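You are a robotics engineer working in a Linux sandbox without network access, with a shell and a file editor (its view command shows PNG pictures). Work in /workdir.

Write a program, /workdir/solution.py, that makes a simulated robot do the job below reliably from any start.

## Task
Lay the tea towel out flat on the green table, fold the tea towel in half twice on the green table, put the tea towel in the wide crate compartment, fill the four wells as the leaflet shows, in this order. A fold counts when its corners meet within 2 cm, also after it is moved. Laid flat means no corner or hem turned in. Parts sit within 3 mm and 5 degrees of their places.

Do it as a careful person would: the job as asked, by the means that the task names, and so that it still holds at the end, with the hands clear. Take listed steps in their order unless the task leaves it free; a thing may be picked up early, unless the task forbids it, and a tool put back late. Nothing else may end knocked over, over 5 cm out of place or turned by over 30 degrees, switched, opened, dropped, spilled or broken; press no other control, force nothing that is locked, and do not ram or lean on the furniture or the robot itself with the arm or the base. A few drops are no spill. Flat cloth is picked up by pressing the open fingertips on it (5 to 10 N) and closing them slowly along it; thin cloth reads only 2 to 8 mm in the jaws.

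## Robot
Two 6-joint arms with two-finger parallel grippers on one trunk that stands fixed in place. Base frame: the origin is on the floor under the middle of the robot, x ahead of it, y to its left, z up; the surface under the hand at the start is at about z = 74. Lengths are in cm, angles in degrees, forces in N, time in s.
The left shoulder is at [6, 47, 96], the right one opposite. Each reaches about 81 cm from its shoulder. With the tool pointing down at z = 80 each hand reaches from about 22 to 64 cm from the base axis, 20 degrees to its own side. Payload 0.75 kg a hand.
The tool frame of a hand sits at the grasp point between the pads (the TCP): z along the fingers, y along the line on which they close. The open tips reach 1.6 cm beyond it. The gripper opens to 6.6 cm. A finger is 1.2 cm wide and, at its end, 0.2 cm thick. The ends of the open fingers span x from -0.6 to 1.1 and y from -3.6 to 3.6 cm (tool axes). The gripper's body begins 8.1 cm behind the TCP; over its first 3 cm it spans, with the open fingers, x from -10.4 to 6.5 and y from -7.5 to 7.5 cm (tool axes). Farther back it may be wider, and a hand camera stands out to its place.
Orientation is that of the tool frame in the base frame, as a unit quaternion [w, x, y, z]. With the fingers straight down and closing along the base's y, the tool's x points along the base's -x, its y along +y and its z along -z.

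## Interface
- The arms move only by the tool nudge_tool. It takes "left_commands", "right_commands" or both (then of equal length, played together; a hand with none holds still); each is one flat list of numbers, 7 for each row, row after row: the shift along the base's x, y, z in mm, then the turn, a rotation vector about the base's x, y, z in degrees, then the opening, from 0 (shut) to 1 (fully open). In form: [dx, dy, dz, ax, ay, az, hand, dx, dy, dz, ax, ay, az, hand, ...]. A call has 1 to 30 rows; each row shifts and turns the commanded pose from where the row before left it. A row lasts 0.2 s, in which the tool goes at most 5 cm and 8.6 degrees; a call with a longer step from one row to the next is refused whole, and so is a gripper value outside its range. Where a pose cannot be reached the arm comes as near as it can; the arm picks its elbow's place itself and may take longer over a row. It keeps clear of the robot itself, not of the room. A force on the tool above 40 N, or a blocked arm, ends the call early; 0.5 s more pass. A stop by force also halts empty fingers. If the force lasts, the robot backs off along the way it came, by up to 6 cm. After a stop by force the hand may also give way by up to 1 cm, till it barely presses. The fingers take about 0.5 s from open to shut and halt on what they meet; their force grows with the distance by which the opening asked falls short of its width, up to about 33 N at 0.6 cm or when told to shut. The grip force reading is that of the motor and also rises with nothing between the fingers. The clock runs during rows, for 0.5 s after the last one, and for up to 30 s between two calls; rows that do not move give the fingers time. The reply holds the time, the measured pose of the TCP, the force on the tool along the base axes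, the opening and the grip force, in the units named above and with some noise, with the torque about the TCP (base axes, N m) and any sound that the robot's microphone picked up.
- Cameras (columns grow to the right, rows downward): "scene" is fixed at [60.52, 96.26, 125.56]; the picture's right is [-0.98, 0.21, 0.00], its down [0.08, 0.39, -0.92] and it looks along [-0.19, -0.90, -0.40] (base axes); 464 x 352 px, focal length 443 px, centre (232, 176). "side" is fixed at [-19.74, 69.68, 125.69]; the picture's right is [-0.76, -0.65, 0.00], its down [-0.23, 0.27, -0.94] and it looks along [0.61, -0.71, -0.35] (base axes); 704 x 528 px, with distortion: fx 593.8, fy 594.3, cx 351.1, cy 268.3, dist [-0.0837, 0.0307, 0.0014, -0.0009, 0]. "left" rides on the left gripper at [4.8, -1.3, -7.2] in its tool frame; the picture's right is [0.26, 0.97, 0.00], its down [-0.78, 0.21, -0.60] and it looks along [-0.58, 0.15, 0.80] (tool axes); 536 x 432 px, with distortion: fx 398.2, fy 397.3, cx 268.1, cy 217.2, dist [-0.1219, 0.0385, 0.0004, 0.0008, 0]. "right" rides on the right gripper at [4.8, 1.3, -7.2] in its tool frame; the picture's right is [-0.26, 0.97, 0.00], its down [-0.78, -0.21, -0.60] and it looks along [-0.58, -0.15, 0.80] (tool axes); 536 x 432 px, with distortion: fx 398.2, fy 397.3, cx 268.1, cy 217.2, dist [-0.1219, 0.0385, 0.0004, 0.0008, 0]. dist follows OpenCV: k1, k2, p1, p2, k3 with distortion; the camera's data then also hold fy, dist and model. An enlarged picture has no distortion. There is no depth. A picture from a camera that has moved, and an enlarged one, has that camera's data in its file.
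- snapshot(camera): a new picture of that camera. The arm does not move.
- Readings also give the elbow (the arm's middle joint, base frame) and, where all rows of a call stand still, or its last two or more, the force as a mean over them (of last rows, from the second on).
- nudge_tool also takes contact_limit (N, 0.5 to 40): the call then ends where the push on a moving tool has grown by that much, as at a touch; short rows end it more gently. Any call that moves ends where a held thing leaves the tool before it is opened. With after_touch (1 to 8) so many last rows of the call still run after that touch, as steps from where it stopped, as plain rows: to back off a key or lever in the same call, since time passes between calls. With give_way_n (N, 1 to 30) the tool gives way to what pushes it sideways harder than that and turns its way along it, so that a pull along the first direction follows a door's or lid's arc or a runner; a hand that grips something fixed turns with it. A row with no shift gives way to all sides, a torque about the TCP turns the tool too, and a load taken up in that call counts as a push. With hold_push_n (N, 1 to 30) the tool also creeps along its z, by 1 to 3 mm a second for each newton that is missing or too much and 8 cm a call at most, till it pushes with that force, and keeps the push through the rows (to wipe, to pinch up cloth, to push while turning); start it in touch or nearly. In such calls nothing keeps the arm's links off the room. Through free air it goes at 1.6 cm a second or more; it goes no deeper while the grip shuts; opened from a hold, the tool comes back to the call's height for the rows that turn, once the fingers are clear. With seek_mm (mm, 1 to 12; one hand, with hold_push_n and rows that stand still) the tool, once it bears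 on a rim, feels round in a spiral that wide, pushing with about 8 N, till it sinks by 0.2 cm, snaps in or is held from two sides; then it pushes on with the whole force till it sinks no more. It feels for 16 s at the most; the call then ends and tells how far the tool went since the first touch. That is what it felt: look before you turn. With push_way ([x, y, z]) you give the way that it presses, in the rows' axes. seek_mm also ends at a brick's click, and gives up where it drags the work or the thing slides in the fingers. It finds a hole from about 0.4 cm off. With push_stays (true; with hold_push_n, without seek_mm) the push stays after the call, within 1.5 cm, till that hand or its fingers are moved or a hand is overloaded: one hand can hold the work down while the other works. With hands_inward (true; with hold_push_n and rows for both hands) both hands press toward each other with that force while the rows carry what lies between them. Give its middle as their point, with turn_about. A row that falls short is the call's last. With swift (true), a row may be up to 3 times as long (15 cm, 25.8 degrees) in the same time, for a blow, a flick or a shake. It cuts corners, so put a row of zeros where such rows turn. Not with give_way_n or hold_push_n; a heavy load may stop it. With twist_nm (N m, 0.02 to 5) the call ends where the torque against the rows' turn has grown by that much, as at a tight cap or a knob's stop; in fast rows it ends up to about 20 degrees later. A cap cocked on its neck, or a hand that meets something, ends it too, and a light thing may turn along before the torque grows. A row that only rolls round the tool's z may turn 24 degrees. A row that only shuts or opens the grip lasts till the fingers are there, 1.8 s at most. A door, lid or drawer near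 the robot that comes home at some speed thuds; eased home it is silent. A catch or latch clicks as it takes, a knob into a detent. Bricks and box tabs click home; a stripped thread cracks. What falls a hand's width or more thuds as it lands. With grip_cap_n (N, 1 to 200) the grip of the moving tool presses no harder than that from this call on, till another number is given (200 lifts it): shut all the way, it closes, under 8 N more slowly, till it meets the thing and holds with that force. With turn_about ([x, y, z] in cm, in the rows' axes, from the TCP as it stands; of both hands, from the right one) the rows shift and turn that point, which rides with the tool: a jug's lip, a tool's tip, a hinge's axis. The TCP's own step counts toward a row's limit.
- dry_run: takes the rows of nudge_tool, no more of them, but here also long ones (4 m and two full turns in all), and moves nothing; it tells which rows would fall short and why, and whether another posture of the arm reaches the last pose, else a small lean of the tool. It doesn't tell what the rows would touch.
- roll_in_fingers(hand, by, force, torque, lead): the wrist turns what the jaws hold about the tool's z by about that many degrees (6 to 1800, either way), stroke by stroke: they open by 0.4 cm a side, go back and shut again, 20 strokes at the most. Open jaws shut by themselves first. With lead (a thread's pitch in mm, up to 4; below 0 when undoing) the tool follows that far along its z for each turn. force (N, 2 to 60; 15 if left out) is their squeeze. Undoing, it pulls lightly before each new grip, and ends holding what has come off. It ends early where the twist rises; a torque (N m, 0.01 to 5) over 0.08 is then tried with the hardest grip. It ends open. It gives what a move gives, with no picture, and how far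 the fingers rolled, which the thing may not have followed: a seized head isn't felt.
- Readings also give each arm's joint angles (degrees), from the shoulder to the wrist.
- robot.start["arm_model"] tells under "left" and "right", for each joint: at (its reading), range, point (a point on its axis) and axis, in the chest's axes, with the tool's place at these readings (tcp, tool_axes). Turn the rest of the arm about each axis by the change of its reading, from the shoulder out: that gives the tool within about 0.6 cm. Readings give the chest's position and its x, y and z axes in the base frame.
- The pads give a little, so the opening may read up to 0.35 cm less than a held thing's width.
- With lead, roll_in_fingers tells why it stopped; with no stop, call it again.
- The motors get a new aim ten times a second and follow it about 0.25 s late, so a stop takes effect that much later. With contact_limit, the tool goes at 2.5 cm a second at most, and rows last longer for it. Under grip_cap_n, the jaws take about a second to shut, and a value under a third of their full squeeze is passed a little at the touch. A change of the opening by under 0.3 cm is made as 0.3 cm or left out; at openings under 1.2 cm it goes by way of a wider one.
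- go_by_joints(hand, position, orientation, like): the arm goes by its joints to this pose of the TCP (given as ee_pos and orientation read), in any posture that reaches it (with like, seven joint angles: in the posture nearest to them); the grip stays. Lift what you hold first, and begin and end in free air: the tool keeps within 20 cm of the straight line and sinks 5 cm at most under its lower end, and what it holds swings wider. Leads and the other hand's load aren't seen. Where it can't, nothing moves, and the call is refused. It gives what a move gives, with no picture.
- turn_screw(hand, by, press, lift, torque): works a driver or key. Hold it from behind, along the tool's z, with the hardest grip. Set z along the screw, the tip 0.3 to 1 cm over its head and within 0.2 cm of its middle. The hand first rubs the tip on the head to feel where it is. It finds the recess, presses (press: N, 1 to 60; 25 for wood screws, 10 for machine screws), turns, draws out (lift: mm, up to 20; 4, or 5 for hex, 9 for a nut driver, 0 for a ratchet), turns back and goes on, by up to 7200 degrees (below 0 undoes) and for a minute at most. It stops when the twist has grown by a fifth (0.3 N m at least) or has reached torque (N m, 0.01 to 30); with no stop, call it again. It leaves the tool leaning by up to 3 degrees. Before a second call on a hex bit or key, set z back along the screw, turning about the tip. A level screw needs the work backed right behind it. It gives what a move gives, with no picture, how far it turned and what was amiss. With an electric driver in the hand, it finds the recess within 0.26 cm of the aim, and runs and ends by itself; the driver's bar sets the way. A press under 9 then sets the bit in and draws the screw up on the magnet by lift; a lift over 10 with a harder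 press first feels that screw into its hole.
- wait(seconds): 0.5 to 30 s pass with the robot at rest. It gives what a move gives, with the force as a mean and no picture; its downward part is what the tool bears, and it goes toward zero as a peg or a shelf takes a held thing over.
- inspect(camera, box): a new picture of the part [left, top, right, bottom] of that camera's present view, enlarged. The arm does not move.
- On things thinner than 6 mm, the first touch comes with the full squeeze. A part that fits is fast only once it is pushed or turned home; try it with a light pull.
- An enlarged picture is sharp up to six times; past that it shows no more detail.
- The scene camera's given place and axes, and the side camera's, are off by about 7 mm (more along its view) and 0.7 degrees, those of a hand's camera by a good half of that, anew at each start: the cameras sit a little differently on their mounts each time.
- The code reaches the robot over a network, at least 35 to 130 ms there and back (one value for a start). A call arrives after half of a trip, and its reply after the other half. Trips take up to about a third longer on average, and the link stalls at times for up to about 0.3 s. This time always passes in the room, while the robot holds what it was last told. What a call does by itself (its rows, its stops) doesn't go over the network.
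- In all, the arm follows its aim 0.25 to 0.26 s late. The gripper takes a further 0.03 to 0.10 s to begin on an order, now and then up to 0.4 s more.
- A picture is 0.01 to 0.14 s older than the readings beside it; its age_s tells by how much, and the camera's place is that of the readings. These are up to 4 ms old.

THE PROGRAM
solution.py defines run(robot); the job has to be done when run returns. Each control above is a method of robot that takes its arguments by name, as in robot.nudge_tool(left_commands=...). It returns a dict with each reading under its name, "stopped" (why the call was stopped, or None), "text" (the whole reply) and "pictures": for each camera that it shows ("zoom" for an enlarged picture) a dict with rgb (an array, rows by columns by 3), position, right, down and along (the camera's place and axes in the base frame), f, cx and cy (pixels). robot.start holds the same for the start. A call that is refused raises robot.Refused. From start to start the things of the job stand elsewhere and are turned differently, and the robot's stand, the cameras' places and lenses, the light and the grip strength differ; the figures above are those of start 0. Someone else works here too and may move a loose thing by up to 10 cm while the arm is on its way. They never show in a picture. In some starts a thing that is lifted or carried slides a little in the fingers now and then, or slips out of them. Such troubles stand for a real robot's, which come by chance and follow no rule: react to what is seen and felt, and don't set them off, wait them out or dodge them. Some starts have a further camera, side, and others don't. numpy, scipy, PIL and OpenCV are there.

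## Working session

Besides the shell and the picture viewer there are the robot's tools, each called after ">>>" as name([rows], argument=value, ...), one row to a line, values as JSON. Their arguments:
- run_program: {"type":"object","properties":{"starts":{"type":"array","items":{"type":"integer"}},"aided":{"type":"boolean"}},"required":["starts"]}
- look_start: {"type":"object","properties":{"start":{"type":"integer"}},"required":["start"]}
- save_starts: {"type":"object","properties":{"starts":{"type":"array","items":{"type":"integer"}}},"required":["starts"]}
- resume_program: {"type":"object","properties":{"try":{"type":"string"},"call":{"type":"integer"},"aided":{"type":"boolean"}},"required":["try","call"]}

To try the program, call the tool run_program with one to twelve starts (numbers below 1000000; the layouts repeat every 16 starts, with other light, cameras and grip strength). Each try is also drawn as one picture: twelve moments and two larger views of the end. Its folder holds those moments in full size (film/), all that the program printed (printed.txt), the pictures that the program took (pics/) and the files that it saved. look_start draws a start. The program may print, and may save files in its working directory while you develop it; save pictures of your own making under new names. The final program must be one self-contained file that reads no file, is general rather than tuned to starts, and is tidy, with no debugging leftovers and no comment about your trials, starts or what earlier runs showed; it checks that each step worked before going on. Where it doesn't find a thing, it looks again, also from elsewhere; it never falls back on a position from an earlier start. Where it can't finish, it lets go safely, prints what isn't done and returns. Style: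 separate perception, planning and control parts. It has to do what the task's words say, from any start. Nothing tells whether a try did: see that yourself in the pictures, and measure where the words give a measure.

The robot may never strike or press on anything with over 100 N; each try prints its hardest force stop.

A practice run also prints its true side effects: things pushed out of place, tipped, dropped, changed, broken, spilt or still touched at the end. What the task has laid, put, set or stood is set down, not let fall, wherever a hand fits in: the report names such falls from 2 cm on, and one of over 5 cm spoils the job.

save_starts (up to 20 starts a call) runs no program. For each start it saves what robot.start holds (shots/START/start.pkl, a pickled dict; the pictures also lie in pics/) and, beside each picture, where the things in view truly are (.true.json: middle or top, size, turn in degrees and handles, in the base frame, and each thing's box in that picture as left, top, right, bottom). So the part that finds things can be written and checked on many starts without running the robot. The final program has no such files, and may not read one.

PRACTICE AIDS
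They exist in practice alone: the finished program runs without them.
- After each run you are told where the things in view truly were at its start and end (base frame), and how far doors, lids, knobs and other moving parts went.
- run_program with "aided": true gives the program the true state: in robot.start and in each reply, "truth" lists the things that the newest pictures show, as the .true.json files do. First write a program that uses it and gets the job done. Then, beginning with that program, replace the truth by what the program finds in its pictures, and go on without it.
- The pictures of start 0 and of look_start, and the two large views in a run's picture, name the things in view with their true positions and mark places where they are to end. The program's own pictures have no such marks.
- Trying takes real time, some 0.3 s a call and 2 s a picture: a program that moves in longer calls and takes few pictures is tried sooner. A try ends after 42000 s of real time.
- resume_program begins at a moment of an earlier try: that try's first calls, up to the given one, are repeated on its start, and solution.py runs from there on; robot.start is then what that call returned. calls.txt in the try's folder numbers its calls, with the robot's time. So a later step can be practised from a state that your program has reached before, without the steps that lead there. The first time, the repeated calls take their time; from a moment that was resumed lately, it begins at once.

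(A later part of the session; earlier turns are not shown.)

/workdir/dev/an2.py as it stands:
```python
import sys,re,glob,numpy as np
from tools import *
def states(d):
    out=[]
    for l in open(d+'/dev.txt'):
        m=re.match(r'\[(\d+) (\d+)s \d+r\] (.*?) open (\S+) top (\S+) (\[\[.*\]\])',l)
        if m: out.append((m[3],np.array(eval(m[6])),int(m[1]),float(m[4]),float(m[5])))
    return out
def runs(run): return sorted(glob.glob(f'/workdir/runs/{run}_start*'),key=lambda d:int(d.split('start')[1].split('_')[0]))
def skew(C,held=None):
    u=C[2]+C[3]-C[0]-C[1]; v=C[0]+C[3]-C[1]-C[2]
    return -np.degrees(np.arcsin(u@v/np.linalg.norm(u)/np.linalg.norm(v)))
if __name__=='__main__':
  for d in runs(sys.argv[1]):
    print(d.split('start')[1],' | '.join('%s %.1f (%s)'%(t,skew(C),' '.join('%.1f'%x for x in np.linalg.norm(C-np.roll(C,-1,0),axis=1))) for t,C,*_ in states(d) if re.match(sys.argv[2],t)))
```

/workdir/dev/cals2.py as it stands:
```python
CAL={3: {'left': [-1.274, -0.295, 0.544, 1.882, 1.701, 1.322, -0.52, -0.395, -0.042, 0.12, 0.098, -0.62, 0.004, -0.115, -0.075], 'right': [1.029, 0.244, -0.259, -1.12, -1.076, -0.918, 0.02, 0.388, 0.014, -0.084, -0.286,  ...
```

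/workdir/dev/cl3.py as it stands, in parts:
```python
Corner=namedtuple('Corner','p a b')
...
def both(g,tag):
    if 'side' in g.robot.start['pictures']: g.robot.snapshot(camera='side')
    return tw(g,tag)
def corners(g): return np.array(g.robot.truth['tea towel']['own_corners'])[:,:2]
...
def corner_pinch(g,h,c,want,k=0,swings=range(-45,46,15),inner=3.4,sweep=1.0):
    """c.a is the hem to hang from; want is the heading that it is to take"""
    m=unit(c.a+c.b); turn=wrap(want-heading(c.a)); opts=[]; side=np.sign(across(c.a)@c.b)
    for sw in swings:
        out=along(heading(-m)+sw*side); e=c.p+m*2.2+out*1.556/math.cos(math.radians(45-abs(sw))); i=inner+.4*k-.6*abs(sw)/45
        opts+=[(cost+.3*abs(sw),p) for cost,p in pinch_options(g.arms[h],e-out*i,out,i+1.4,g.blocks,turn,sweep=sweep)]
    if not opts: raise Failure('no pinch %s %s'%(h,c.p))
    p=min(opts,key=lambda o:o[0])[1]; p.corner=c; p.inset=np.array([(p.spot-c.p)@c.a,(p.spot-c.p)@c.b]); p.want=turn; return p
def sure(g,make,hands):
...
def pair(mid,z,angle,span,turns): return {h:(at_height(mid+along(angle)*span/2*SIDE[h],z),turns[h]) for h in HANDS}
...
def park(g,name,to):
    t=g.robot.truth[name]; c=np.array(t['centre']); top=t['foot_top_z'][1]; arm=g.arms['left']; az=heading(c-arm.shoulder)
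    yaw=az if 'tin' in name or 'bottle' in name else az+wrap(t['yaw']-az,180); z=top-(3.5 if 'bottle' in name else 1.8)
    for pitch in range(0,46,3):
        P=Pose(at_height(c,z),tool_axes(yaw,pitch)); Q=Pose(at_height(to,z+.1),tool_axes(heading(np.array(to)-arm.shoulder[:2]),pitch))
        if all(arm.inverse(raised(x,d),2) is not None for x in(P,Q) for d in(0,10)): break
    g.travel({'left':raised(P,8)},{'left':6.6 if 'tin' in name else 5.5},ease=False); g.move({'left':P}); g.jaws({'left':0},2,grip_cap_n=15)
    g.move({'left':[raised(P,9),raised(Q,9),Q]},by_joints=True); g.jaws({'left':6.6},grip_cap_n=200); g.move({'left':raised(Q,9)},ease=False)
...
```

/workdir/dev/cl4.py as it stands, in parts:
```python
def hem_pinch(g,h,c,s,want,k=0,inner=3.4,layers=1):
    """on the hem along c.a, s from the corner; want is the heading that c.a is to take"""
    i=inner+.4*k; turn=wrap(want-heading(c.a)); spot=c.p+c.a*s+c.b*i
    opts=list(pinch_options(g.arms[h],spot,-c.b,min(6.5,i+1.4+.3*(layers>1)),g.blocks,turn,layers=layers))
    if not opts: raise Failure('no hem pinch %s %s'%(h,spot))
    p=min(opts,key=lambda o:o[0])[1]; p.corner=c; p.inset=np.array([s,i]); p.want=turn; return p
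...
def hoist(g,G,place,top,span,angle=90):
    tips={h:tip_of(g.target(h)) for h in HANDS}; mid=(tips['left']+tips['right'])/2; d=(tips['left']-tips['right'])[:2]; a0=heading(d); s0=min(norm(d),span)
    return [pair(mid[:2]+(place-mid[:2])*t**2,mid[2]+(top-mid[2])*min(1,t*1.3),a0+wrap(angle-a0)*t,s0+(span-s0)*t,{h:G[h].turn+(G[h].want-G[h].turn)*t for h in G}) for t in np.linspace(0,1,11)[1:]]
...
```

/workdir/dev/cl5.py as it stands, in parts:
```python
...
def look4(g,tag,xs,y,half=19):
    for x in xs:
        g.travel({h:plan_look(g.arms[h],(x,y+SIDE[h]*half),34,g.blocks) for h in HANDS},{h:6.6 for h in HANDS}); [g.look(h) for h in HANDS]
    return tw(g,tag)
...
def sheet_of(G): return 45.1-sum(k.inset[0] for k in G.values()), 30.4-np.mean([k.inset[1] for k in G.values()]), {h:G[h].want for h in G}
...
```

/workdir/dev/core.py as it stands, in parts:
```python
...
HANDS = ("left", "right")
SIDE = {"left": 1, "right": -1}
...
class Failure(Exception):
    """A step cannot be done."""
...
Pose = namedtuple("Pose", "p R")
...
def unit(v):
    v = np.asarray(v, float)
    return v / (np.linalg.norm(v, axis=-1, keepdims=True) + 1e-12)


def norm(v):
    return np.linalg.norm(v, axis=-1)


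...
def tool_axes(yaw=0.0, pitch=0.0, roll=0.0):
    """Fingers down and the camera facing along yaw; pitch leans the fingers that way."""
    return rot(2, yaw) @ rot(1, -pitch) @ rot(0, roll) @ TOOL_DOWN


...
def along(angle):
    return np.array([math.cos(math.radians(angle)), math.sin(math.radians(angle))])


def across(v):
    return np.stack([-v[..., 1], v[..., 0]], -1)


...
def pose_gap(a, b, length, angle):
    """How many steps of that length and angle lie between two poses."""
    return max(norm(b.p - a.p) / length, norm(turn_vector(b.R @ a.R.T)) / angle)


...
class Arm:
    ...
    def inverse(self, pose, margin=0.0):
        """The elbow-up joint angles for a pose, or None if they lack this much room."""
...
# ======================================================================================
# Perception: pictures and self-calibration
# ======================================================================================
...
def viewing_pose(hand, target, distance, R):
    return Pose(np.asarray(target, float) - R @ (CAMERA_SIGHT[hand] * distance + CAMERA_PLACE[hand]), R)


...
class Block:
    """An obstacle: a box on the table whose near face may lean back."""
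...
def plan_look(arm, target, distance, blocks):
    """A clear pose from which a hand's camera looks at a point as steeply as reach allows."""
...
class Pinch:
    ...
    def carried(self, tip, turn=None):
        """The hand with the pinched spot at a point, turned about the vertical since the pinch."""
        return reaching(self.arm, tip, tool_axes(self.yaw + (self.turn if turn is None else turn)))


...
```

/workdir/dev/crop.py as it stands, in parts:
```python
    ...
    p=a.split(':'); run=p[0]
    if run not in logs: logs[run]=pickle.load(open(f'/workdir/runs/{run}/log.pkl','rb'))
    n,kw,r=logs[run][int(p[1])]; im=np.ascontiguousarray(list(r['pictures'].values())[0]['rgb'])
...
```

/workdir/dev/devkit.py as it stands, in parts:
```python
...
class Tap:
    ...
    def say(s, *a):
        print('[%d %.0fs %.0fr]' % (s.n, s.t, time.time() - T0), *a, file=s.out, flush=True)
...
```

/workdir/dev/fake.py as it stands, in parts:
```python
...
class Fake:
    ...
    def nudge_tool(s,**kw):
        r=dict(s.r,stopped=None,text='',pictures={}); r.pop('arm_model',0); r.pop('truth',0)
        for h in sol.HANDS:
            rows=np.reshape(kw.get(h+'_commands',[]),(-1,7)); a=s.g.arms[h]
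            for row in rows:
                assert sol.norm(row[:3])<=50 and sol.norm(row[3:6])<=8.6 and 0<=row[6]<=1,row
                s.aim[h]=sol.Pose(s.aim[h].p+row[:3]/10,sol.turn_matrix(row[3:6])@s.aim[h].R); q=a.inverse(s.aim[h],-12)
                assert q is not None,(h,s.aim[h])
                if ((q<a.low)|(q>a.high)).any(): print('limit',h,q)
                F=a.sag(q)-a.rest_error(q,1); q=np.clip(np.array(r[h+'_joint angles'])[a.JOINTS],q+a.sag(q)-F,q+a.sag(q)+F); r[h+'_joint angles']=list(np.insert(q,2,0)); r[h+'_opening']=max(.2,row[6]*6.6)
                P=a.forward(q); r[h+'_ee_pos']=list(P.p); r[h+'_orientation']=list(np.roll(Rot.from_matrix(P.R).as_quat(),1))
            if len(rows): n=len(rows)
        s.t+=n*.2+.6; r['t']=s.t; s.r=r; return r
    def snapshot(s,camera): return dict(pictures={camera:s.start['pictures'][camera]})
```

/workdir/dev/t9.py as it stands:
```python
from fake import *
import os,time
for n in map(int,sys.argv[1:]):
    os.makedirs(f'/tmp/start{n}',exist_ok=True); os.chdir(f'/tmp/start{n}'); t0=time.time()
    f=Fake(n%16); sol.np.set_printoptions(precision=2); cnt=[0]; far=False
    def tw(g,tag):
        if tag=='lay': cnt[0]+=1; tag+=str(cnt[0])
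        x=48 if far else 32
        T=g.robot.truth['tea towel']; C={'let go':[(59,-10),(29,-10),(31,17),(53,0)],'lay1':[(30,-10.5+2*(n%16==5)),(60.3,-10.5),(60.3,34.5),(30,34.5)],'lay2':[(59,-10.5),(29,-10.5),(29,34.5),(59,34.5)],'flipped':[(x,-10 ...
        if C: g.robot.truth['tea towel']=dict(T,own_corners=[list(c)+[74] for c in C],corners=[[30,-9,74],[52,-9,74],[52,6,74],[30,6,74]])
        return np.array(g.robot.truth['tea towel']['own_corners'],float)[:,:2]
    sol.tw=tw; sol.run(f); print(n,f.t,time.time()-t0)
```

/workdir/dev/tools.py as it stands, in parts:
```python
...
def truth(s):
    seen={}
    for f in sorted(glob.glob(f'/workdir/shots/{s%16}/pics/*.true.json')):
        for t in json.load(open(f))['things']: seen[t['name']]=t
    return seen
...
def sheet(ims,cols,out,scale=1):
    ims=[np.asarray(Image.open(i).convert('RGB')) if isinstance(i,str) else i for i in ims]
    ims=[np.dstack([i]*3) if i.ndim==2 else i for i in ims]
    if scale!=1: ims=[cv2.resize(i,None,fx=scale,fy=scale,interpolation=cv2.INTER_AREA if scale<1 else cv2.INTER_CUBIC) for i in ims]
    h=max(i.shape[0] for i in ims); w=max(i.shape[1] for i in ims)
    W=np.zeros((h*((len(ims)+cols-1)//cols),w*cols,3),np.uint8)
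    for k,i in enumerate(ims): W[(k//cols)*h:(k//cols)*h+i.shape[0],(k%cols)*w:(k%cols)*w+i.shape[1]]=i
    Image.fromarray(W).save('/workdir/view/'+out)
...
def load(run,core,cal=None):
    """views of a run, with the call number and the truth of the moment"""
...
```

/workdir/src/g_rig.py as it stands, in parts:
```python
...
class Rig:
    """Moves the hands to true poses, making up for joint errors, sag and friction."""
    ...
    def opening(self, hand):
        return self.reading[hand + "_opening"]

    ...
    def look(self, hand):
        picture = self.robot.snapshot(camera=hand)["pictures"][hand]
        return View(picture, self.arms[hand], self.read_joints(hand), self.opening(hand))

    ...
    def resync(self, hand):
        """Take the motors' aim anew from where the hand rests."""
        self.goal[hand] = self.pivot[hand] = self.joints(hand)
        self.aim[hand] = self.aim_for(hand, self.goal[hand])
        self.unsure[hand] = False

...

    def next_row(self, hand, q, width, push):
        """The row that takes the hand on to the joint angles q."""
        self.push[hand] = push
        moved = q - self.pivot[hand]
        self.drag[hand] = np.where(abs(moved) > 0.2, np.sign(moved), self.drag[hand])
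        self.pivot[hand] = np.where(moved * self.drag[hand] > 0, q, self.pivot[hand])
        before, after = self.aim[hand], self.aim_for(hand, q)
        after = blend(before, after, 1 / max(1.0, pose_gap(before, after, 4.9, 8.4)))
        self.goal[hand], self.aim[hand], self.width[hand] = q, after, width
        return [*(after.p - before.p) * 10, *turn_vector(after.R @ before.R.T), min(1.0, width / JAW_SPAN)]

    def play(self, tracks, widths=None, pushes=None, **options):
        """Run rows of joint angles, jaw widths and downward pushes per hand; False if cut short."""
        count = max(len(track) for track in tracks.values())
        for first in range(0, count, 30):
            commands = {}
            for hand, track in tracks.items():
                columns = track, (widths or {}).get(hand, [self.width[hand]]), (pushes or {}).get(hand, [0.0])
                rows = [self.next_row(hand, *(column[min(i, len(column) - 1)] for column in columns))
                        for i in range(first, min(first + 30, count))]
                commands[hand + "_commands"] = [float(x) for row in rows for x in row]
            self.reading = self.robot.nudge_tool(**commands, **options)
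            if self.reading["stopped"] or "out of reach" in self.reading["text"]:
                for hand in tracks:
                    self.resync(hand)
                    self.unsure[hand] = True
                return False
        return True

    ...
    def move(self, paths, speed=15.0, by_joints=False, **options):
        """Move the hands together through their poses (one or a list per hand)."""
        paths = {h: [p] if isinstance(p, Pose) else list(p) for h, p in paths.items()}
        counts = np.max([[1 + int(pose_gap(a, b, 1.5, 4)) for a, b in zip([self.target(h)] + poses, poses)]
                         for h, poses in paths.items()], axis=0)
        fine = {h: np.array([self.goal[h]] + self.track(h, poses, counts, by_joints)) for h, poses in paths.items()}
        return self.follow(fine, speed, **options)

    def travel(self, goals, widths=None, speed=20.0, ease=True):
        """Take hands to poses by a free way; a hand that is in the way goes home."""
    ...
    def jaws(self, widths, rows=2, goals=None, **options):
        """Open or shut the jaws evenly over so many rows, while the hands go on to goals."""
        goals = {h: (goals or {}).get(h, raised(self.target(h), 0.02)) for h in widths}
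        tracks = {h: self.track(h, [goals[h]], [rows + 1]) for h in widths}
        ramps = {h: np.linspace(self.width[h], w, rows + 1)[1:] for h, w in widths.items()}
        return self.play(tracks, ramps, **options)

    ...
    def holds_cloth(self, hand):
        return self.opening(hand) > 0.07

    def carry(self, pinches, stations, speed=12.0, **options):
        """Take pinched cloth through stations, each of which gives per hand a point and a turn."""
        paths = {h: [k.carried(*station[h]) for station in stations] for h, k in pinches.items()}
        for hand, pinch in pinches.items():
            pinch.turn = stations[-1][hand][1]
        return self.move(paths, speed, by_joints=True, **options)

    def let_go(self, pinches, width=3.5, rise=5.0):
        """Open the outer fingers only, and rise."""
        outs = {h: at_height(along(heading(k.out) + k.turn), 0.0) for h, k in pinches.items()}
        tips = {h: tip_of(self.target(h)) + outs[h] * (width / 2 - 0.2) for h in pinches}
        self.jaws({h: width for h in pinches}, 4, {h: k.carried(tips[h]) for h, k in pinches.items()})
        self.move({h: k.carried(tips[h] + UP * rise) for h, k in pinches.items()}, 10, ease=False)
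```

View /workdir/view/a.png

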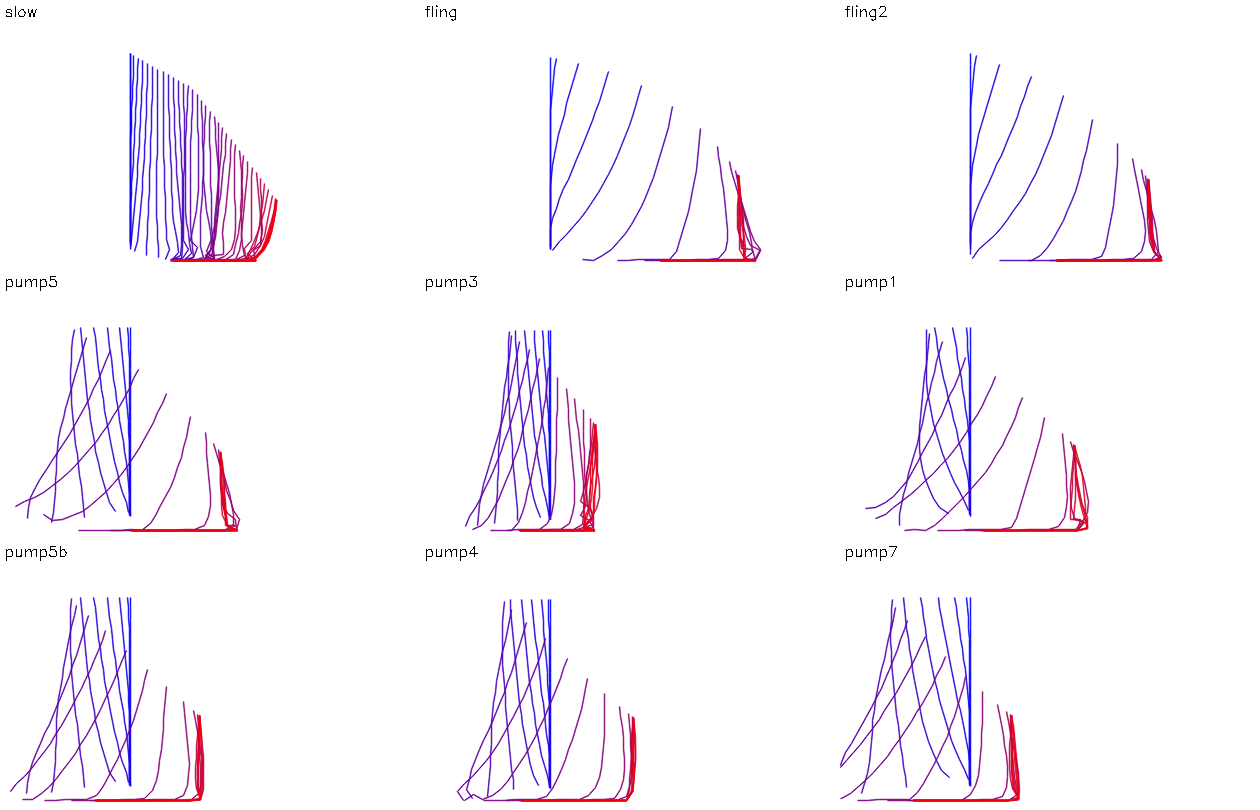

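```bash
cd /workdir; python3 - <<'E'
import re
s=open('src/g_rig.py').read()
s=s.replace('''    def next_row(self, hand, q, width, push):
        """The row that takes the hand on to the joint angles q."""''','''    def next_row(self, hand, q, width, push, swift):
        """The row that takes the hand on to the joint angles q."""''')
s=s.replace("pose_gap(before, after, 4.9, 8.4)))","pose_gap(before, after, 4.9, 8.4) / (3 if swift else 1)))")
s=s.replace('''for column in columns))
                        for i in''','''for column in columns),
                                      options.get("swift")) for i in''')
open('src/g_rig.py','w').write(s)
s=open('dev/fake.py').read()
s=s.replace("assert sol.norm(row[:3])<=50 and sol.norm(row[3:6])<=8.6","k=3 if kw.get('swift') else 1; assert sol.norm(row[:3])<=50*k and sol.norm(row[3:6])<=8.6*k")
open('dev/fake.py','w').write(s)
E
sed -n '/def play/,/return True/p' src/g_rig.py
cat > dev/cl6.py <<'E'
def see(g,name):
    c=np.array(g.robot.truth[name]['centre'])
    g.travel({'left':plan_look(g.arms['left'],c[:2],30,g.blocks)},{'left':6.6},ease=False); g.look('left')
def start_up(robot):
    g=Rig(robot); N=int(os.getcwd().split('start')[-1]); S=N%16
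    for h in HANDS: g.arms[h].errors=np.array(CAL[N][h]); g.resync(h)
    g.blocks+=[Block((42,-34),0,(14,14.4),77.6),Block((73.5,-25),6,(9.7,21),100.5,.5) if S==3 else Block((73.5,-38),-8,(9.7,21),100.5,.5)]
    g.travel({h:Pose(np.array([34,SIDE[h]*25,100.]),tool_axes(0)) for h in HANDS},ease=False)
    plan={3:[('wax melt bar',(68,34)),('small oil bottle',(67,50)),('blue matchbox',(68,42)),('candle tin',(59,50))],5:[('blue matchbox',(68,34)),('wax melt bar',(68,42)),('small oil bottle',(68,50))]}[S]
    for _ in range(3):
        for n,to in plan:
            robot.snapshot(camera='scene')
            if norm(np.array(robot.truth[n]['centre'][:2])-to)>3.5 and robot.truth[n].get('tilt',0)<20: park(g,n,to)
    return g,S,(N//16)*2+(S==5)
def pass1(g,S,s):
    o={3:65,5:62}[S]; tw(g,'parked')
    def make(h,k):
        if h=='left': return corner_pinch(g,h,Corner(corners(g)[2],along(o-135),along(o+135)),0,k)
        return hem_pinch(g,h,Corner(corners(g)[3],along(42),along(132)),s,180,k,3.4)
    G=sure(g,make,HANDS); span=29.5-2.4-s
    g.carry(G,hoist(g,G,np.array([44,-11]),119.5,span,180),18,calm=True); tw(g,'hang'); T={h:G[h].want for h in G}
    g.carry(G,[pair(np.array([44,-11+d]),z,180,span,T) for d,z in((7,114),(17,102))],14,calm=True); g.jaws({'right':6.6})
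    g.move({'left':[G['left'].carried(np.array([32,11,97.])),G['left'].carried(np.array([32,17,94.]))],'right':[G['right'].carried(np.array([55,-6,106.])),viewing_pose('right',(36,-6,74),34,tool_axes(45,0))]},20,True); g.look('right'); C=tw(g,'let go')
    def make(h,k):
        C=corners(g); b=unit(C[0]-C[1]); return hem_pinch(g,h,Corner(C[1],across(b),b),s,90,k,3.4)
    G['right']=sure(g,make,['right'])['right']; L=G['left']; L.inset=L.inset[::-1]; return G
SWINGS={'slow':(0,2.5,None),'soft':(11,1.5,[(-3.5,1),(-3.5,0),(3.6,-2.8),(3.2,-3.5),(3,-3.7),(3,-3.7),(3,-3)]),
        'pump':(14,2,[(-5,1),(-5,0),(7,-5),(7,-8.5),(4,-4.5)]),'fling':(0,3,[(13,-4),(10,-9),(3,-5)])}
def cast(g,G,x,y,d,kind):
    """hang the sheet and lay its free hem down near x; the hands go on along d"""
    span,L,T=sheet_of(G); ahead,clear,rows=SWINGS[kind]; at=lambda a,z:pair(np.array([x+d*a,y]),74+z,90,span,T)
    g.carry(G,hoist(g,G,np.array([x+d*max(ahead,10),y]),74+L+clear+1,span)+[at(ahead,L+clear)],16,calm=True); tw(g,'hung')
    if rows is None: g.carry(G,[at(9,L-2.5),at(19,L-15)],12,calm=True)
    else:
        t=g.robot.t; P=np.cumsum(rows,0)+[ahead,L+clear]
        ok=g.play({h:[g.arms[h].inverse(k.carried(*at(*p)[h]),-3) for p in P] for h,k in G.items()},swift=kind!='soft'); g.robot.say('swing',kind,ok,round(g.robot.t-t,2),[g.opening(h) for h in G])
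    return at,L
E
cat > dev/e15.py <<'E'
def main(robot):
    g,S,K=start_up(robot); kinds=list(SWINGS); kind=kinds[(K+K//4)%4]; robot.say('variant',kind); G=pass1(g,S,2.2); y=12
    for i in range(8):
        d=1 if i%2 else -1; k='pump' if i>=5 and kind=='slow' else kind
        at,L=cast(g,G,44.5-d*17.5,y,d,k); both(g,'cast'); D=L+4.5
        g.carry(G,[at(D-4,6),at(D-1,2),at(D,1.5)],12); both(g,f'laid{i}{k}')
        if not all(g.holds_cloth(h) for h in G): raise Failure('lost')
    g.let_go(G); look4(g,'lay',(56,33),y)
E
dev/build.sh dev/devkit.py dev/cals2.py dev/cl3.py dev/cl4.py dev/cl5.py dev/cl6.py dev/e15.py; cd dev; python3 t9.py 3 5 19 21 2>&1 | tail -20; tail -5 /tmp/start21/dev.txt | cut -c1-200
```

```text
    def play(self, tracks, widths=None, pushes=None, **options):
        """Run rows of joint angles, jaw widths and downward pushes per hand; False if cut short."""
        count = max(len(track) for track in tracks.values())
        for first in range(0, count, 30):
            commands = {}
            for hand, track in tracks.items():
                columns = track, (widths or {}).get(hand, [self.width[hand]]), (pushes or {}).get(hand, [0.0])
                rows = [self.next_row(hand, *(column[min(i, len(column) - 1)] for column in columns),
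                                      options.get("swift")) for i in range(first, min(first + 30, count))]
                commands[hand + "_commands"] = [float(x) for row in rows for x in row]
            self.reading = self.robot.nudge_tool(**commands, **options)
            if self.reading["stopped"] or "out of reach" in self.reading["text"]:
                for hand in tracks:
                    self.resync(hand)
                    self.unsure[hand] = True
                return False
        return True
3 262.59999999999985 2.0101473331451416
5 226.79999999999998 1.7028615474700928
19 249.3999999999999 1.2911994457244873
21 221.9999999999998 1.133094310760498
[96 180s 6r] swing fling True 1.2 [0.2, 0.2]
[101 188s 6r] swing fling True 1.2 [0.2, 0.2]
[106 195s 6r] swing fling True 1.2 [0.2, 0.2]
[111 203s 6r] swing fling True 1.2 [0.2, 0.2]
[116 210s 6r] swing fling True 1.2 [0.2, 0.2]
```

>>> run_program(starts=[3,5,19,21,35,37,51,53,67,69,83,85], aided=true)

```text
start 3: the program ran to its end; ended at 198 s after 140 calls; force stops 0; side effects: none; picture: runs/017_start3/film.png
truly, at the start (base frame, cm): tea towel middle [43.0, 4.9, 75.8], its own corners [[34.0, 12.2, 74.1], [42.1, 11.3, 74.1], [55.5, 14.3, 74.1], [46.7, -12.0, 74.1]], 29% lying open; green table top [55.0, -4.0, 74.0], turned 90.0 degrees; wide crate compartment top [42.0, -30.5, 74.5], turned -90.0 degrees; candle tin middle [43.8, 35.1, 76.8], turned 0.0 degrees; wax melt bar middle [58.6, 25.3, 77.7], turned -157.0 degrees; blue matchbox middle [29.1, 26.2, 76.8], turned 148.0 degrees; small oil bottle middle [48.1, 42.6, 77.8], turned -111.0 degrees; gift crate middle [42.0, -34.0, 75.8], turned -90.0 degrees
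truly, at the end (base frame, cm): tea towel middle [47.4, 12.1, 74.2], its own corners [[36.9, -10.3, 74.1], [57.6, -10.6, 74.3], [62.7, 31.6, 77.0], [38.2, 33.8, 74.1]], 79% lying open; green table top [55.0, -4.0, 74.0], turned 90.0 degrees; wide crate compartment top [42.0, -30.5, 74.5], turned -90.0 degrees; candle tin middle [59.3, 49.6, 76.8], turned 16.0 degrees; wax melt bar middle [68.2, 33.8, 77.7], turned 167.0 degrees; small oil bottle middle [66.9, 49.6, 77.8], turned -102.0 degrees; gift crate middle [42.0, -34.0, 75.8], turned -90.0 degrees

start 5: the program ran to its end; ended at 166 s after 121 calls; force stops 0; side effects: none; picture: runs/017_start5/film.png
truly, at the start (base frame, cm): tea towel middle [46.6, 11.8, 75.9], its own corners [[38.0, 18.8, 74.1], [46.6, 19.0, 74.1], [59.8, 20.1, 76.7], [50.5, -5.8, 74.1]], 28% lying open; green table top [54.9, -4.0, 74.0], turned 90.0 degrees; wide crate compartment top [42.0, -30.5, 74.5], turned -90.0 degrees; candle tin middle [59.0, 48.4, 76.8], turned -82.0 degrees; wax melt bar middle [28.0, 35.3, 77.7], turned -161.0 degrees; blue matchbox middle [40.6, 21.9, 76.8], turned -156.0 degrees; small oil bottle middle [34.4, 40.6, 77.8], turned -174.0 degrees
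truly, at the end (base frame, cm): tea towel middle [46.4, 12.4, 74.2], its own corners [[33.7, -10.6, 74.1], [60.4, -9.8, 76.1], [62.3, 34.5, 74.1], [36.1, 33.3, 74.1]], 91% lying open; green table top [54.9, -4.0, 74.0], turned 90.0 degrees; wide crate compartment top [42.0, -30.5, 74.5], turned -90.0 degrees; candle tin middle [59.0, 48.4, 76.8], turned -82.0 degrees; wax melt bar middle [68.1, 42.4, 77.7], turned 175.0 degrees; blue matchbox middle [68.2, 34.1, 76.8], turned 168.0 degrees; small oil bottle middle [68.0, 50.4, 77.8], turned -158.0 degrees; gift crate middle [42.0, -34.0, 75.8], turned -90.0 degrees

start 19: the program ran to its end; ended at 171 s after 131 calls; force stops 0; side effects: none; picture: runs/017_start19/film.png
truly, at the start (base frame, cm): tea towel middle [43.0, 4.9, 75.8], its own corners [[34.0, 12.1, 74.1], [42.1, 11.3, 74.1], [55.5, 14.3, 74.1], [46.7, -12.0, 74.1]], 29% lying open; green table top [54.9, -4.0, 74.0], turned 90.0 degrees; wide crate compartment top [42.0, -30.5, 74.5], turned -90.0 degrees; candle tin middle [43.8, 35.1, 76.8], turned 0.0 degrees; wax melt bar middle [58.6, 25.2, 77.7], turned -157.0 degrees; blue matchbox middle [29.1, 26.2, 76.8], turned 148.0 degrees; small oil bottle middle [48.1, 42.6, 77.8], turned -111.0 degrees; gift crate middle [42.0, -34.0, 75.8], turned -90.0 degrees
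truly, at the end (base frame, cm): tea towel middle [46.3, 11.0, 74.2], its own corners [[34.0, -12.3, 74.1], [61.0, -10.8, 75.7], [60.5, 33.0, 75.8], [37.4, 31.6, 74.1]], 88% lying open; green table top [54.9, -4.0, 74.0], turned 90.0 degrees; wide crate compartment top [42.0, -30.5, 74.5], turned -90.0 degrees; candle tin middle [59.2, 49.7, 76.8], turned 17.0 degrees; wax melt bar middle [68.2, 34.0, 77.7], turned 168.0 degrees; blue matchbox middle [68.6, 41.7, 76.8], turned 175.0 degrees; small oil bottle middle [67.0, 49.5, 77.8], turned -101.0 degrees; gift crate middle [42.0, -34.0, 75.8], turned -90.0 degrees

start 21: the program ran to its end; ended at 165 s after 119 calls; force stops 0; side effects: none; picture: runs/017_start21/film.png
truly, at the start (base frame, cm): tea towel middle [46.6, 11.8, 75.9], its own corners [[38.0, 18.8, 74.1], [46.6, 19.0, 74.1], [59.8, 20.1, 76.7], [50.5, -5.8, 74.1]], 28% lying open; green table top [54.9, -4.0, 74.0], turned 90.0 degrees; wide crate compartment top [42.0, -30.5, 74.5], turned -90.0 degrees; candle tin middle [59.0, 48.4, 76.8], turned -82.0 degrees; wax melt bar middle [28.0, 35.3, 77.7], turned -161.0 degrees; blue matchbox middle [40.6, 21.9, 76.8], turned -156.0 degrees; small oil bottle middle [34.4, 40.6, 77.8], turned -174.0 degrees; gift crate middle [42.0, -34.0, 75.8], turned -90.0 degrees
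truly, at the end (base frame, cm): tea towel middle [48.3, 12.3, 74.2], its own corners [[34.6, -11.1, 74.1], [56.3, -8.9, 74.3], [53.4, 32.8, 76.7], [33.2, 34.2, 74.9]], 83% lying open; green table top [54.9, -4.0, 74.0], turned 90.0 degrees; wide crate compartment top [42.0, -30.5, 74.5], turned -90.0 degrees; candle tin middle [59.0, 48.4, 76.8], turned -82.0 degrees; wax melt bar middle [67.9, 42.5, 77.7], turned 176.0 degrees; blue matchbox middle [67.9, 34.4, 76.8], turned 169.0 degrees; small oil bottle middle [68.3, 50.4, 77.8], turned -161.0 degrees; gift crate middle [42.0, -34.0, 75.8], turned -90.0 degrees

start 35: the program ran to its end; ended at 172 s after 131 calls; force stops 0; side effects: none; picture: runs/017_start35/film.png
truly, at the start (base frame, cm): tea towel middle [43.0, 4.9, 75.8], its own corners [[34.0, 12.1, 74.1], [42.1, 11.3, 74.1], [55.5, 14.3, 74.1], [46.7, -12.0, 74.1]], 29% lying open; green table top [54.9, -4.0, 74.0], turned 90.0 degrees; wide crate compartment top [42.0, -30.5, 74.5], turned -90.0 degrees; candle tin middle [43.8, 35.1, 76.8], turned 0.0 degrees; wax melt bar middle [58.6, 25.2, 77.7], turned -157.0 degrees; blue matchbox middle [29.1, 26.2, 76.8], turned 148.0 degrees; small oil bottle middle [48.1, 42.6, 77.8], turned -111.0 degrees; gift crate middle [42.0, -34.0, 75.8], turned -90.0 degrees
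truly, at the end (base frame, cm): tea towel middle [46.7, 11.0, 74.2], its own corners [[37.9, -12.3, 74.1], [61.6, -10.1, 75.9], [60.6, 32.8, 75.8], [36.6, 33.0, 74.1]], 89% lying open; green table top [54.9, -4.0, 74.0], turned 90.0 degrees; wide crate compartment top [42.0, -30.5, 74.5], turned -90.0 degrees; candle tin middle [59.4, 49.9, 76.8], turned 21.0 degrees; wax melt bar middle [68.4, 33.9, 77.7], turned 168.0 degrees; blue matchbox middle [68.7, 41.8, 76.8], turned 174.0 degrees; small oil bottle middle [67.1, 49.5, 77.8], turned -101.0 degrees; gift crate middle [42.0, -34.0, 75.8], turned -90.0 degrees

start 37: the program ran to its end; ended at 167 s after 122 calls; force stops 0; side effects: none; picture: runs/017_start37/film.png
truly, at the start (base frame, cm): tea towel middle [46.5, 11.8, 75.9], its own corners [[38.0, 18.8, 74.1], [46.6, 19.0, 74.1], [59.7, 20.2, 76.7], [50.5, -5.7, 74.1]], 28% lying open; green table top [55.0, -4.0, 74.0], turned 90.0 degrees; wide crate compartment top [42.0, -30.5, 74.5], turned -90.0 degrees; candle tin middle [59.0, 48.4, 76.8], turned -82.0 degrees; wax melt bar middle [28.0, 35.3, 77.7], turned -161.0 degrees; blue matchbox middle [40.5, 21.9, 76.8], turned -156.0 degrees; small oil bottle middle [34.4, 40.6, 77.8], turned -174.0 degrees
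truly, at the end (base frame, cm): tea towel middle [47.0, 11.8, 74.2], its own corners [[36.3, -11.7, 74.1], [62.4, -10.0, 75.6], [62.1, 34.2, 74.3], [36.8, 33.9, 74.4]], 87% lying open; green table top [55.0, -4.0, 74.0], turned 90.0 degrees; wide crate compartment top [42.0, -30.5, 74.5], turned -90.0 degrees; candle tin middle [59.0, 48.4, 76.8], turned -82.0 degrees; wax melt bar middle [68.1, 42.6, 77.7], turned 176.0 degrees; blue matchbox middle [68.2, 34.5, 76.8], turned 170.0 degrees; small oil bottle middle [67.9, 50.4, 77.8], turned -158.0 degrees; gift crate middle [42.0, -34.0, 75.8], turned -90.0 degrees

start 51: the program ran to its end; ended at 182 s after 140 calls; force stops 0; side effects: none; picture: runs/017_start51/film.png
truly, at the start (base frame, cm): tea towel middle [43.0, 4.9, 75.8], its own corners [[34.0, 12.1, 74.1], [42.1, 11.3, 74.1], [55.5, 14.3, 74.1], [46.7, -12.0, 74.1]], 29% lying open; green table top [54.9, -4.0, 74.0], turned 90.0 degrees; wide crate compartment top [42.0, -30.5, 74.5], turned -90.0 degrees; candle tin middle [43.8, 35.1, 76.8], turned 0.0 degrees; wax melt bar middle [58.6, 25.2, 77.7], turned -157.0 degrees; blue matchbox middle [29.1, 26.2, 76.8], turned 148.0 degrees; small oil bottle middle [48.1, 42.6, 77.8], turned -111.0 degrees; gift crate middle [42.0, -34.0, 75.8], turned -90.0 degrees
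truly, at the end (base frame, cm): tea towel middle [51.1, 11.5, 74.2], its own corners [[36.8, -11.5, 74.1], [58.1, -10.6, 74.3], [56.3, 34.2, 74.3], [37.1, 33.8, 75.1]], 80% lying open; green table top [54.9, -4.0, 74.0], turned 90.0 degrees; wide crate compartment top [42.0, -30.5, 74.5], turned -90.0 degrees; candle tin middle [59.1, 49.6, 76.8], turned 21.0 degrees; wax melt bar middle [68.6, 33.7, 77.7], turned 169.0 degrees; blue matchbox middle [68.4, 41.7, 76.8], turned 175.0 degrees; small oil bottle middle [67.1, 49.7, 77.8], turned -102.0 degrees; gift crate middle [42.0, -34.0, 75.8], turned -90.0 degrees

start 53: the program ran to its end; ended at 173 s after 121 calls; force stops 0; side effects: none; picture: runs/017_start53/film.png
truly, at the start (base frame, cm): tea towel middle [46.6, 11.8, 75.9], its own corners [[38.0, 18.8, 74.1], [46.6, 19.0, 74.1], [59.8, 20.1, 76.7], [50.5, -5.8, 74.1]], 28% lying open; green table top [54.9, -4.0, 74.0], turned 90.0 degrees; wide crate compartment top [42.0, -30.5, 74.5], turned -90.0 degrees; candle tin middle [59.0, 48.4, 76.8], turned -82.0 degrees; wax melt bar middle [28.0, 35.3, 77.7], turned -161.0 degrees; blue matchbox middle [40.6, 21.9, 76.8], turned -156.0 degrees; small oil bottle middle [34.4, 40.6, 77.8], turned -174.0 degrees
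truly, at the end (base frame, cm): tea towel middle [46.4, 12.3, 74.3], its own corners [[35.4, -10.4, 74.1], [59.6, -9.2, 75.9], [61.7, 34.2, 74.8], [36.9, 35.2, 74.1]], 85% lying open; green table top [54.9, -4.0, 74.0], turned 90.0 degrees; candle tin middle [59.0, 48.4, 76.8], turned -82.0 degrees; wax melt bar middle [68.3, 42.3, 77.7], turned 175.0 degrees; blue matchbox middle [68.1, 34.4, 76.8], turned 170.0 degrees; small oil bottle middle [68.0, 50.3, 77.8], turned -157.0 degrees; gift crate middle [42.0, -34.0, 75.8], turned -90.0 degrees

start 67: the program ran to its end; ended at 197 s after 137 calls; force stops 0; side effects: none; picture: runs/017_start67/film.png
truly, at the start (base frame, cm): tea towel middle [43.0, 4.9, 75.8], its own corners [[34.0, 12.1, 74.1], [42.1, 11.3, 74.1], [55.5, 14.3, 74.1], [46.7, -12.0, 74.1]], 29% lying open; green table top [54.9, -4.0, 74.0], turned 90.0 degrees; wide crate compartment top [42.0, -30.5, 74.5], turned -90.0 degrees; candle tin middle [43.8, 35.1, 76.8], turned 0.0 degrees; wax melt bar middle [58.6, 25.2, 77.7], turned -157.0 degrees; blue matchbox middle [29.1, 26.2, 76.8], turned 148.0 degrees; small oil bottle middle [48.1, 42.6, 77.8], turned -111.0 degrees
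truly, at the end (base frame, cm): tea towel middle [45.8, 10.6, 74.2], its own corners [[36.9, -12.9, 74.1], [57.7, -11.0, 74.3], [56.2, 33.1, 76.6], [39.0, 32.4, 74.1]], 77% lying open; green table top [54.9, -4.0, 74.0], turned 90.0 degrees; wide crate compartment top [42.0, -30.5, 74.5], turned -90.0 degrees; candle tin middle [59.3, 49.8, 76.8], turned 37.0 degrees; wax melt bar middle [68.2, 33.9, 77.7], turned 169.0 degrees; blue matchbox middle [68.6, 41.7, 76.8], turned 175.0 degrees; small oil bottle middle [66.9, 49.7, 77.8], turned -101.0 degrees; gift crate middle [42.0, -34.0, 75.8], turned -90.0 degrees

start 69: the program ran to its end; ended at 163 s after 122 calls; force stops 0; side effects: none; picture: runs/017_start69/film.png
truly, at the start (base frame, cm): tea towel middle [46.6, 11.8, 75.9], its own corners [[38.0, 18.8, 74.1], [46.6, 19.0, 74.1], [59.8, 20.1, 76.7], [50.5, -5.8, 74.1]], 28% lying open; green table top [54.9, -4.0, 74.0], turned 90.0 degrees; wide crate compartment top [42.0, -30.5, 74.5], turned -90.0 degrees; candle tin middle [59.0, 48.4, 76.8], turned -82.0 degrees; wax melt bar middle [28.0, 35.3, 77.7], turned -161.0 degrees; blue matchbox middle [40.6, 21.9, 76.8], turned -156.0 degrees; small oil bottle middle [34.4, 40.6, 77.8], turned -174.0 degrees; gift crate middle [42.0, -34.0, 75.8], turned -90.0 degrees
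truly, at the end (base frame, cm): tea towel middle [48.1, 12.2, 74.3], its own corners [[33.2, -10.9, 74.1], [60.0, -7.7, 76.0], [62.6, 34.7, 74.1], [35.7, 34.0, 75.2]], 86% lying open; green table top [54.9, -4.0, 74.0], turned 90.0 degrees; wide crate compartment top [42.0, -30.5, 74.5], turned -90.0 degrees; candle tin middle [59.0, 48.4, 76.8], turned -82.0 degrees; wax melt bar middle [68.3, 42.4, 77.7], turned 174.0 degrees; blue matchbox middle [67.8, 34.4, 76.8], turned 168.0 degrees; small oil bottle middle [68.1, 50.4, 77.8], turned -157.0 degrees; gift crate middle [42.0, -34.0, 75.8], turned -90.0 degrees

start 83: the program ran to its end; ended at 207 s after 147 calls; force stops 0; side effects: none; picture: runs/017_start83/film.png
truly, at the start (base frame, cm): tea towel middle [43.0, 4.9, 75.8], its own corners [[34.0, 12.2, 74.1], [42.1, 11.3, 74.1], [55.5, 14.3, 74.1], [46.7, -12.0, 74.1]], 29% lying open; green table top [55.0, -4.0, 74.0], turned 90.0 degrees; wide crate compartment top [42.0, -30.5, 74.5], turned -90.0 degrees; candle tin middle [43.8, 35.1, 76.8], turned 0.0 degrees; wax melt bar middle [58.6, 25.3, 77.7], turned -157.0 degrees; blue matchbox middle [29.1, 26.2, 76.8], turned 148.0 degrees; small oil bottle middle [48.1, 42.6, 77.8], turned -111.0 degrees; gift crate middle [42.0, -34.0, 75.8], turned -90.0 degrees
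truly, at the end (base frame, cm): tea towel middle [47.2, 11.9, 74.2], its own corners [[36.1, -10.8, 74.1], [57.7, -10.8, 74.4], [58.9, 33.3, 76.8], [37.5, 33.3, 74.1]], 78% lying open; green table top [55.0, -4.0, 74.0], turned 90.0 degrees; candle tin middle [59.0, 49.5, 76.8], turned 14.0 degrees; wax melt bar middle [68.5, 33.7, 77.7], turned 168.0 degrees; blue matchbox middle [68.2, 41.8, 76.8], turned 175.0 degrees; small oil bottle middle [67.0, 49.5, 77.8], turned -102.0 degrees; gift crate middle [42.0, -34.0, 75.8], turned -90.0 degrees

start 85: the program ran to its end; ended at 161 s after 121 calls; force stops 0; side effects: none; picture: runs/017_start85/film.png
truly, at the start (base frame, cm): tea towel middle [46.6, 11.8, 75.9], its own corners [[38.0, 18.8, 74.1], [46.6, 19.0, 74.1], [59.8, 20.1, 76.7], [50.5, -5.8, 74.1]], 28% lying open; green table top [54.9, -4.0, 74.0], turned 90.0 degrees; wide crate compartment top [42.0, -30.5, 74.5], turned -90.0 degrees; candle tin middle [59.0, 48.4, 76.8], turned -82.0 degrees; wax melt bar middle [28.0, 35.3, 77.7], turned -161.0 degrees; blue matchbox middle [40.6, 21.9, 76.8], turned -156.0 degrees; small oil bottle middle [34.4, 40.6, 77.8], turned -174.0 degrees; gift crate middle [42.0, -34.0, 75.8], turned -90.0 degrees
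truly, at the end (base frame, cm): tea towel middle [46.8, 12.6, 74.3], its own corners [[30.8, -10.1, 74.1], [61.6, -8.9, 75.6], [62.7, 32.3, 74.1], [39.0, 34.5, 74.1]], 87% lying open; green table top [54.9, -4.0, 74.0], turned 90.0 degrees; wide crate compartment top [42.0, -30.5, 74.5], turned -90.0 degrees; candle tin middle [59.0, 48.4, 76.8], turned -82.0 degrees; wax melt bar middle [68.1, 42.6, 77.7], turned 176.0 degrees; blue matchbox middle [68.1, 34.4, 76.8], turned 168.0 degrees; small oil bottle middle [68.5, 50.7, 77.8], turned -161.0 degrees; gift crate middle [42.0, -34.0, 75.8], turned -90.0 degrees
```

```bash
cd /workdir/dev; cat > a1.py <<'E'
from an2 import *
out=[]
for d in runs('017'):
    S=states(d); txt=open(d+'/dev.txt').read(); v=re.search(r'variant (\w+)',txt)[1]
    lay=[(C,o) for t,C,n,o,top in S if t.startswith('laid')]
    s=' | '.join('%.2f %.0f %.0f'%(o,np.linalg.norm(C[0]-C[1]),np.linalg.norm(C[3]-C[2])) for C,o in lay)
    out.append((v,d.split('start')[1],s,re.findall(r'swing \w+ (\w+ \S+)',txt)[:2]))
for o in sorted(out): print(*o)
ims=[]
for v,s,*_ in sorted(out)[::3]+sorted(out)[1::3]:
    d='/workdir/runs/017_start'+s; L=pickle.load(open(d+'/log.pkl','rb'))
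    for t,C,n,o,top in [x for x in states(d) if x[0].startswith('laid')][:4]:
        im=np.ascontiguousarray(L[n][2]['pictures']['scene']['rgb'][110:310,90:430]).copy(); cv2.putText(im,f'{s} {t} {o}',(4,14),0,.5,(255,255,0),1); ims.append(im)
sheet(ims,4,'a.png')
E
python3 a1.py
```

```text
fling 21 0.83 25 26 | 0.83 23 26 | 0.83 25 24 | 0.83 23 27 | 0.82 25 24 | 0.83 23 27 | 0.82 25 24 | 0.83 23 27 ['True 1.7', 'True 1.4']
fling 51 0.84 25 26 | 0.82 23 23 | 0.83 25 25 | 0.80 23 22 | 0.85 25 25 | 0.80 23 24 | 0.84 25 26 | 0.80 23 23 ['True 1.5', 'True 1.3']
fling 69 0.85 25 26 | 0.79 24 24 | 0.85 25 27 | 0.81 26 24 | 0.83 24 26 | 0.80 25 24 | 0.85 26 25 | 0.80 25 24 ['True 1.8', 'True 1.5']
pump 19 0.88 29 23 | 0.81 22 20 | 0.88 29 23 | 0.82 25 21 | 0.89 29 24 | 0.83 25 22 | 0.89 29 23 | 0.82 25 22 ['True 1.8', 'True 2.0']
pump 37 0.87 29 29 | 0.79 20 23 | 0.88 29 25 | 0.79 21 23 | 0.90 29 28 | 0.79 21 23 | 0.90 29 27 | 0.79 21 23 ['True 1.9', 'True 1.8']
pump 67 0.90 29 22 | 0.84 22 21 | 0.89 28 22 | 0.84 22 21 | 0.89 28 22 | 0.85 22 21 | 0.90 28 22 | 0.78 22 21 ['True 2.0', 'True 1.8']
slow 3 0.97 29 28 | 0.87 28 24 | 0.98 29 28 | 0.88 28 26 | 0.98 29 28 | 0.79 22 22 | 0.98 29 28 | 0.78 22 22 ['True 2.0', 'True 1.9']
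slow 53 0.94 29 31 | 0.86 28 21 | 0.94 29 30 | 0.90 28 24 | 0.94 28 30 | 0.77 22 21 | 0.88 28 30 | 0.78 22 22 ['True 1.7', 'True 1.9']
slow 83 0.97 28 29 | 0.88 28 26 | 0.97 28 29 | 0.90 28 26 | 0.96 28 28 | 0.78 24 22 | 0.81 23 26 | 0.79 23 22 ['True 2.0', 'True 2.1']
soft 35 0.88 29 23 | 0.80 21 22 | 0.88 29 20 | 0.81 21 24 | 0.88 29 21 | 0.80 21 24 | 0.85 29 19 | 0.80 21 22 ['True 2.1', 'True 2.1']
soft 5 0.89 29 23 | 0.81 24 26 | 0.93 29 24 | 0.82 24 21 | 0.93 29 26 | 0.82 24 21 | 0.93 29 28 | 0.83 24 23 ['True 2.2', 'True 2.1']
soft 85 0.86 29 30 | 0.79 27 21 | 0.85 29 22 | 0.78 23 21 | 0.86 29 28 | 0.80 27 21 | 0.85 29 29 | 0.79 27 21 ['True 2.0', 'True 2.1']
```

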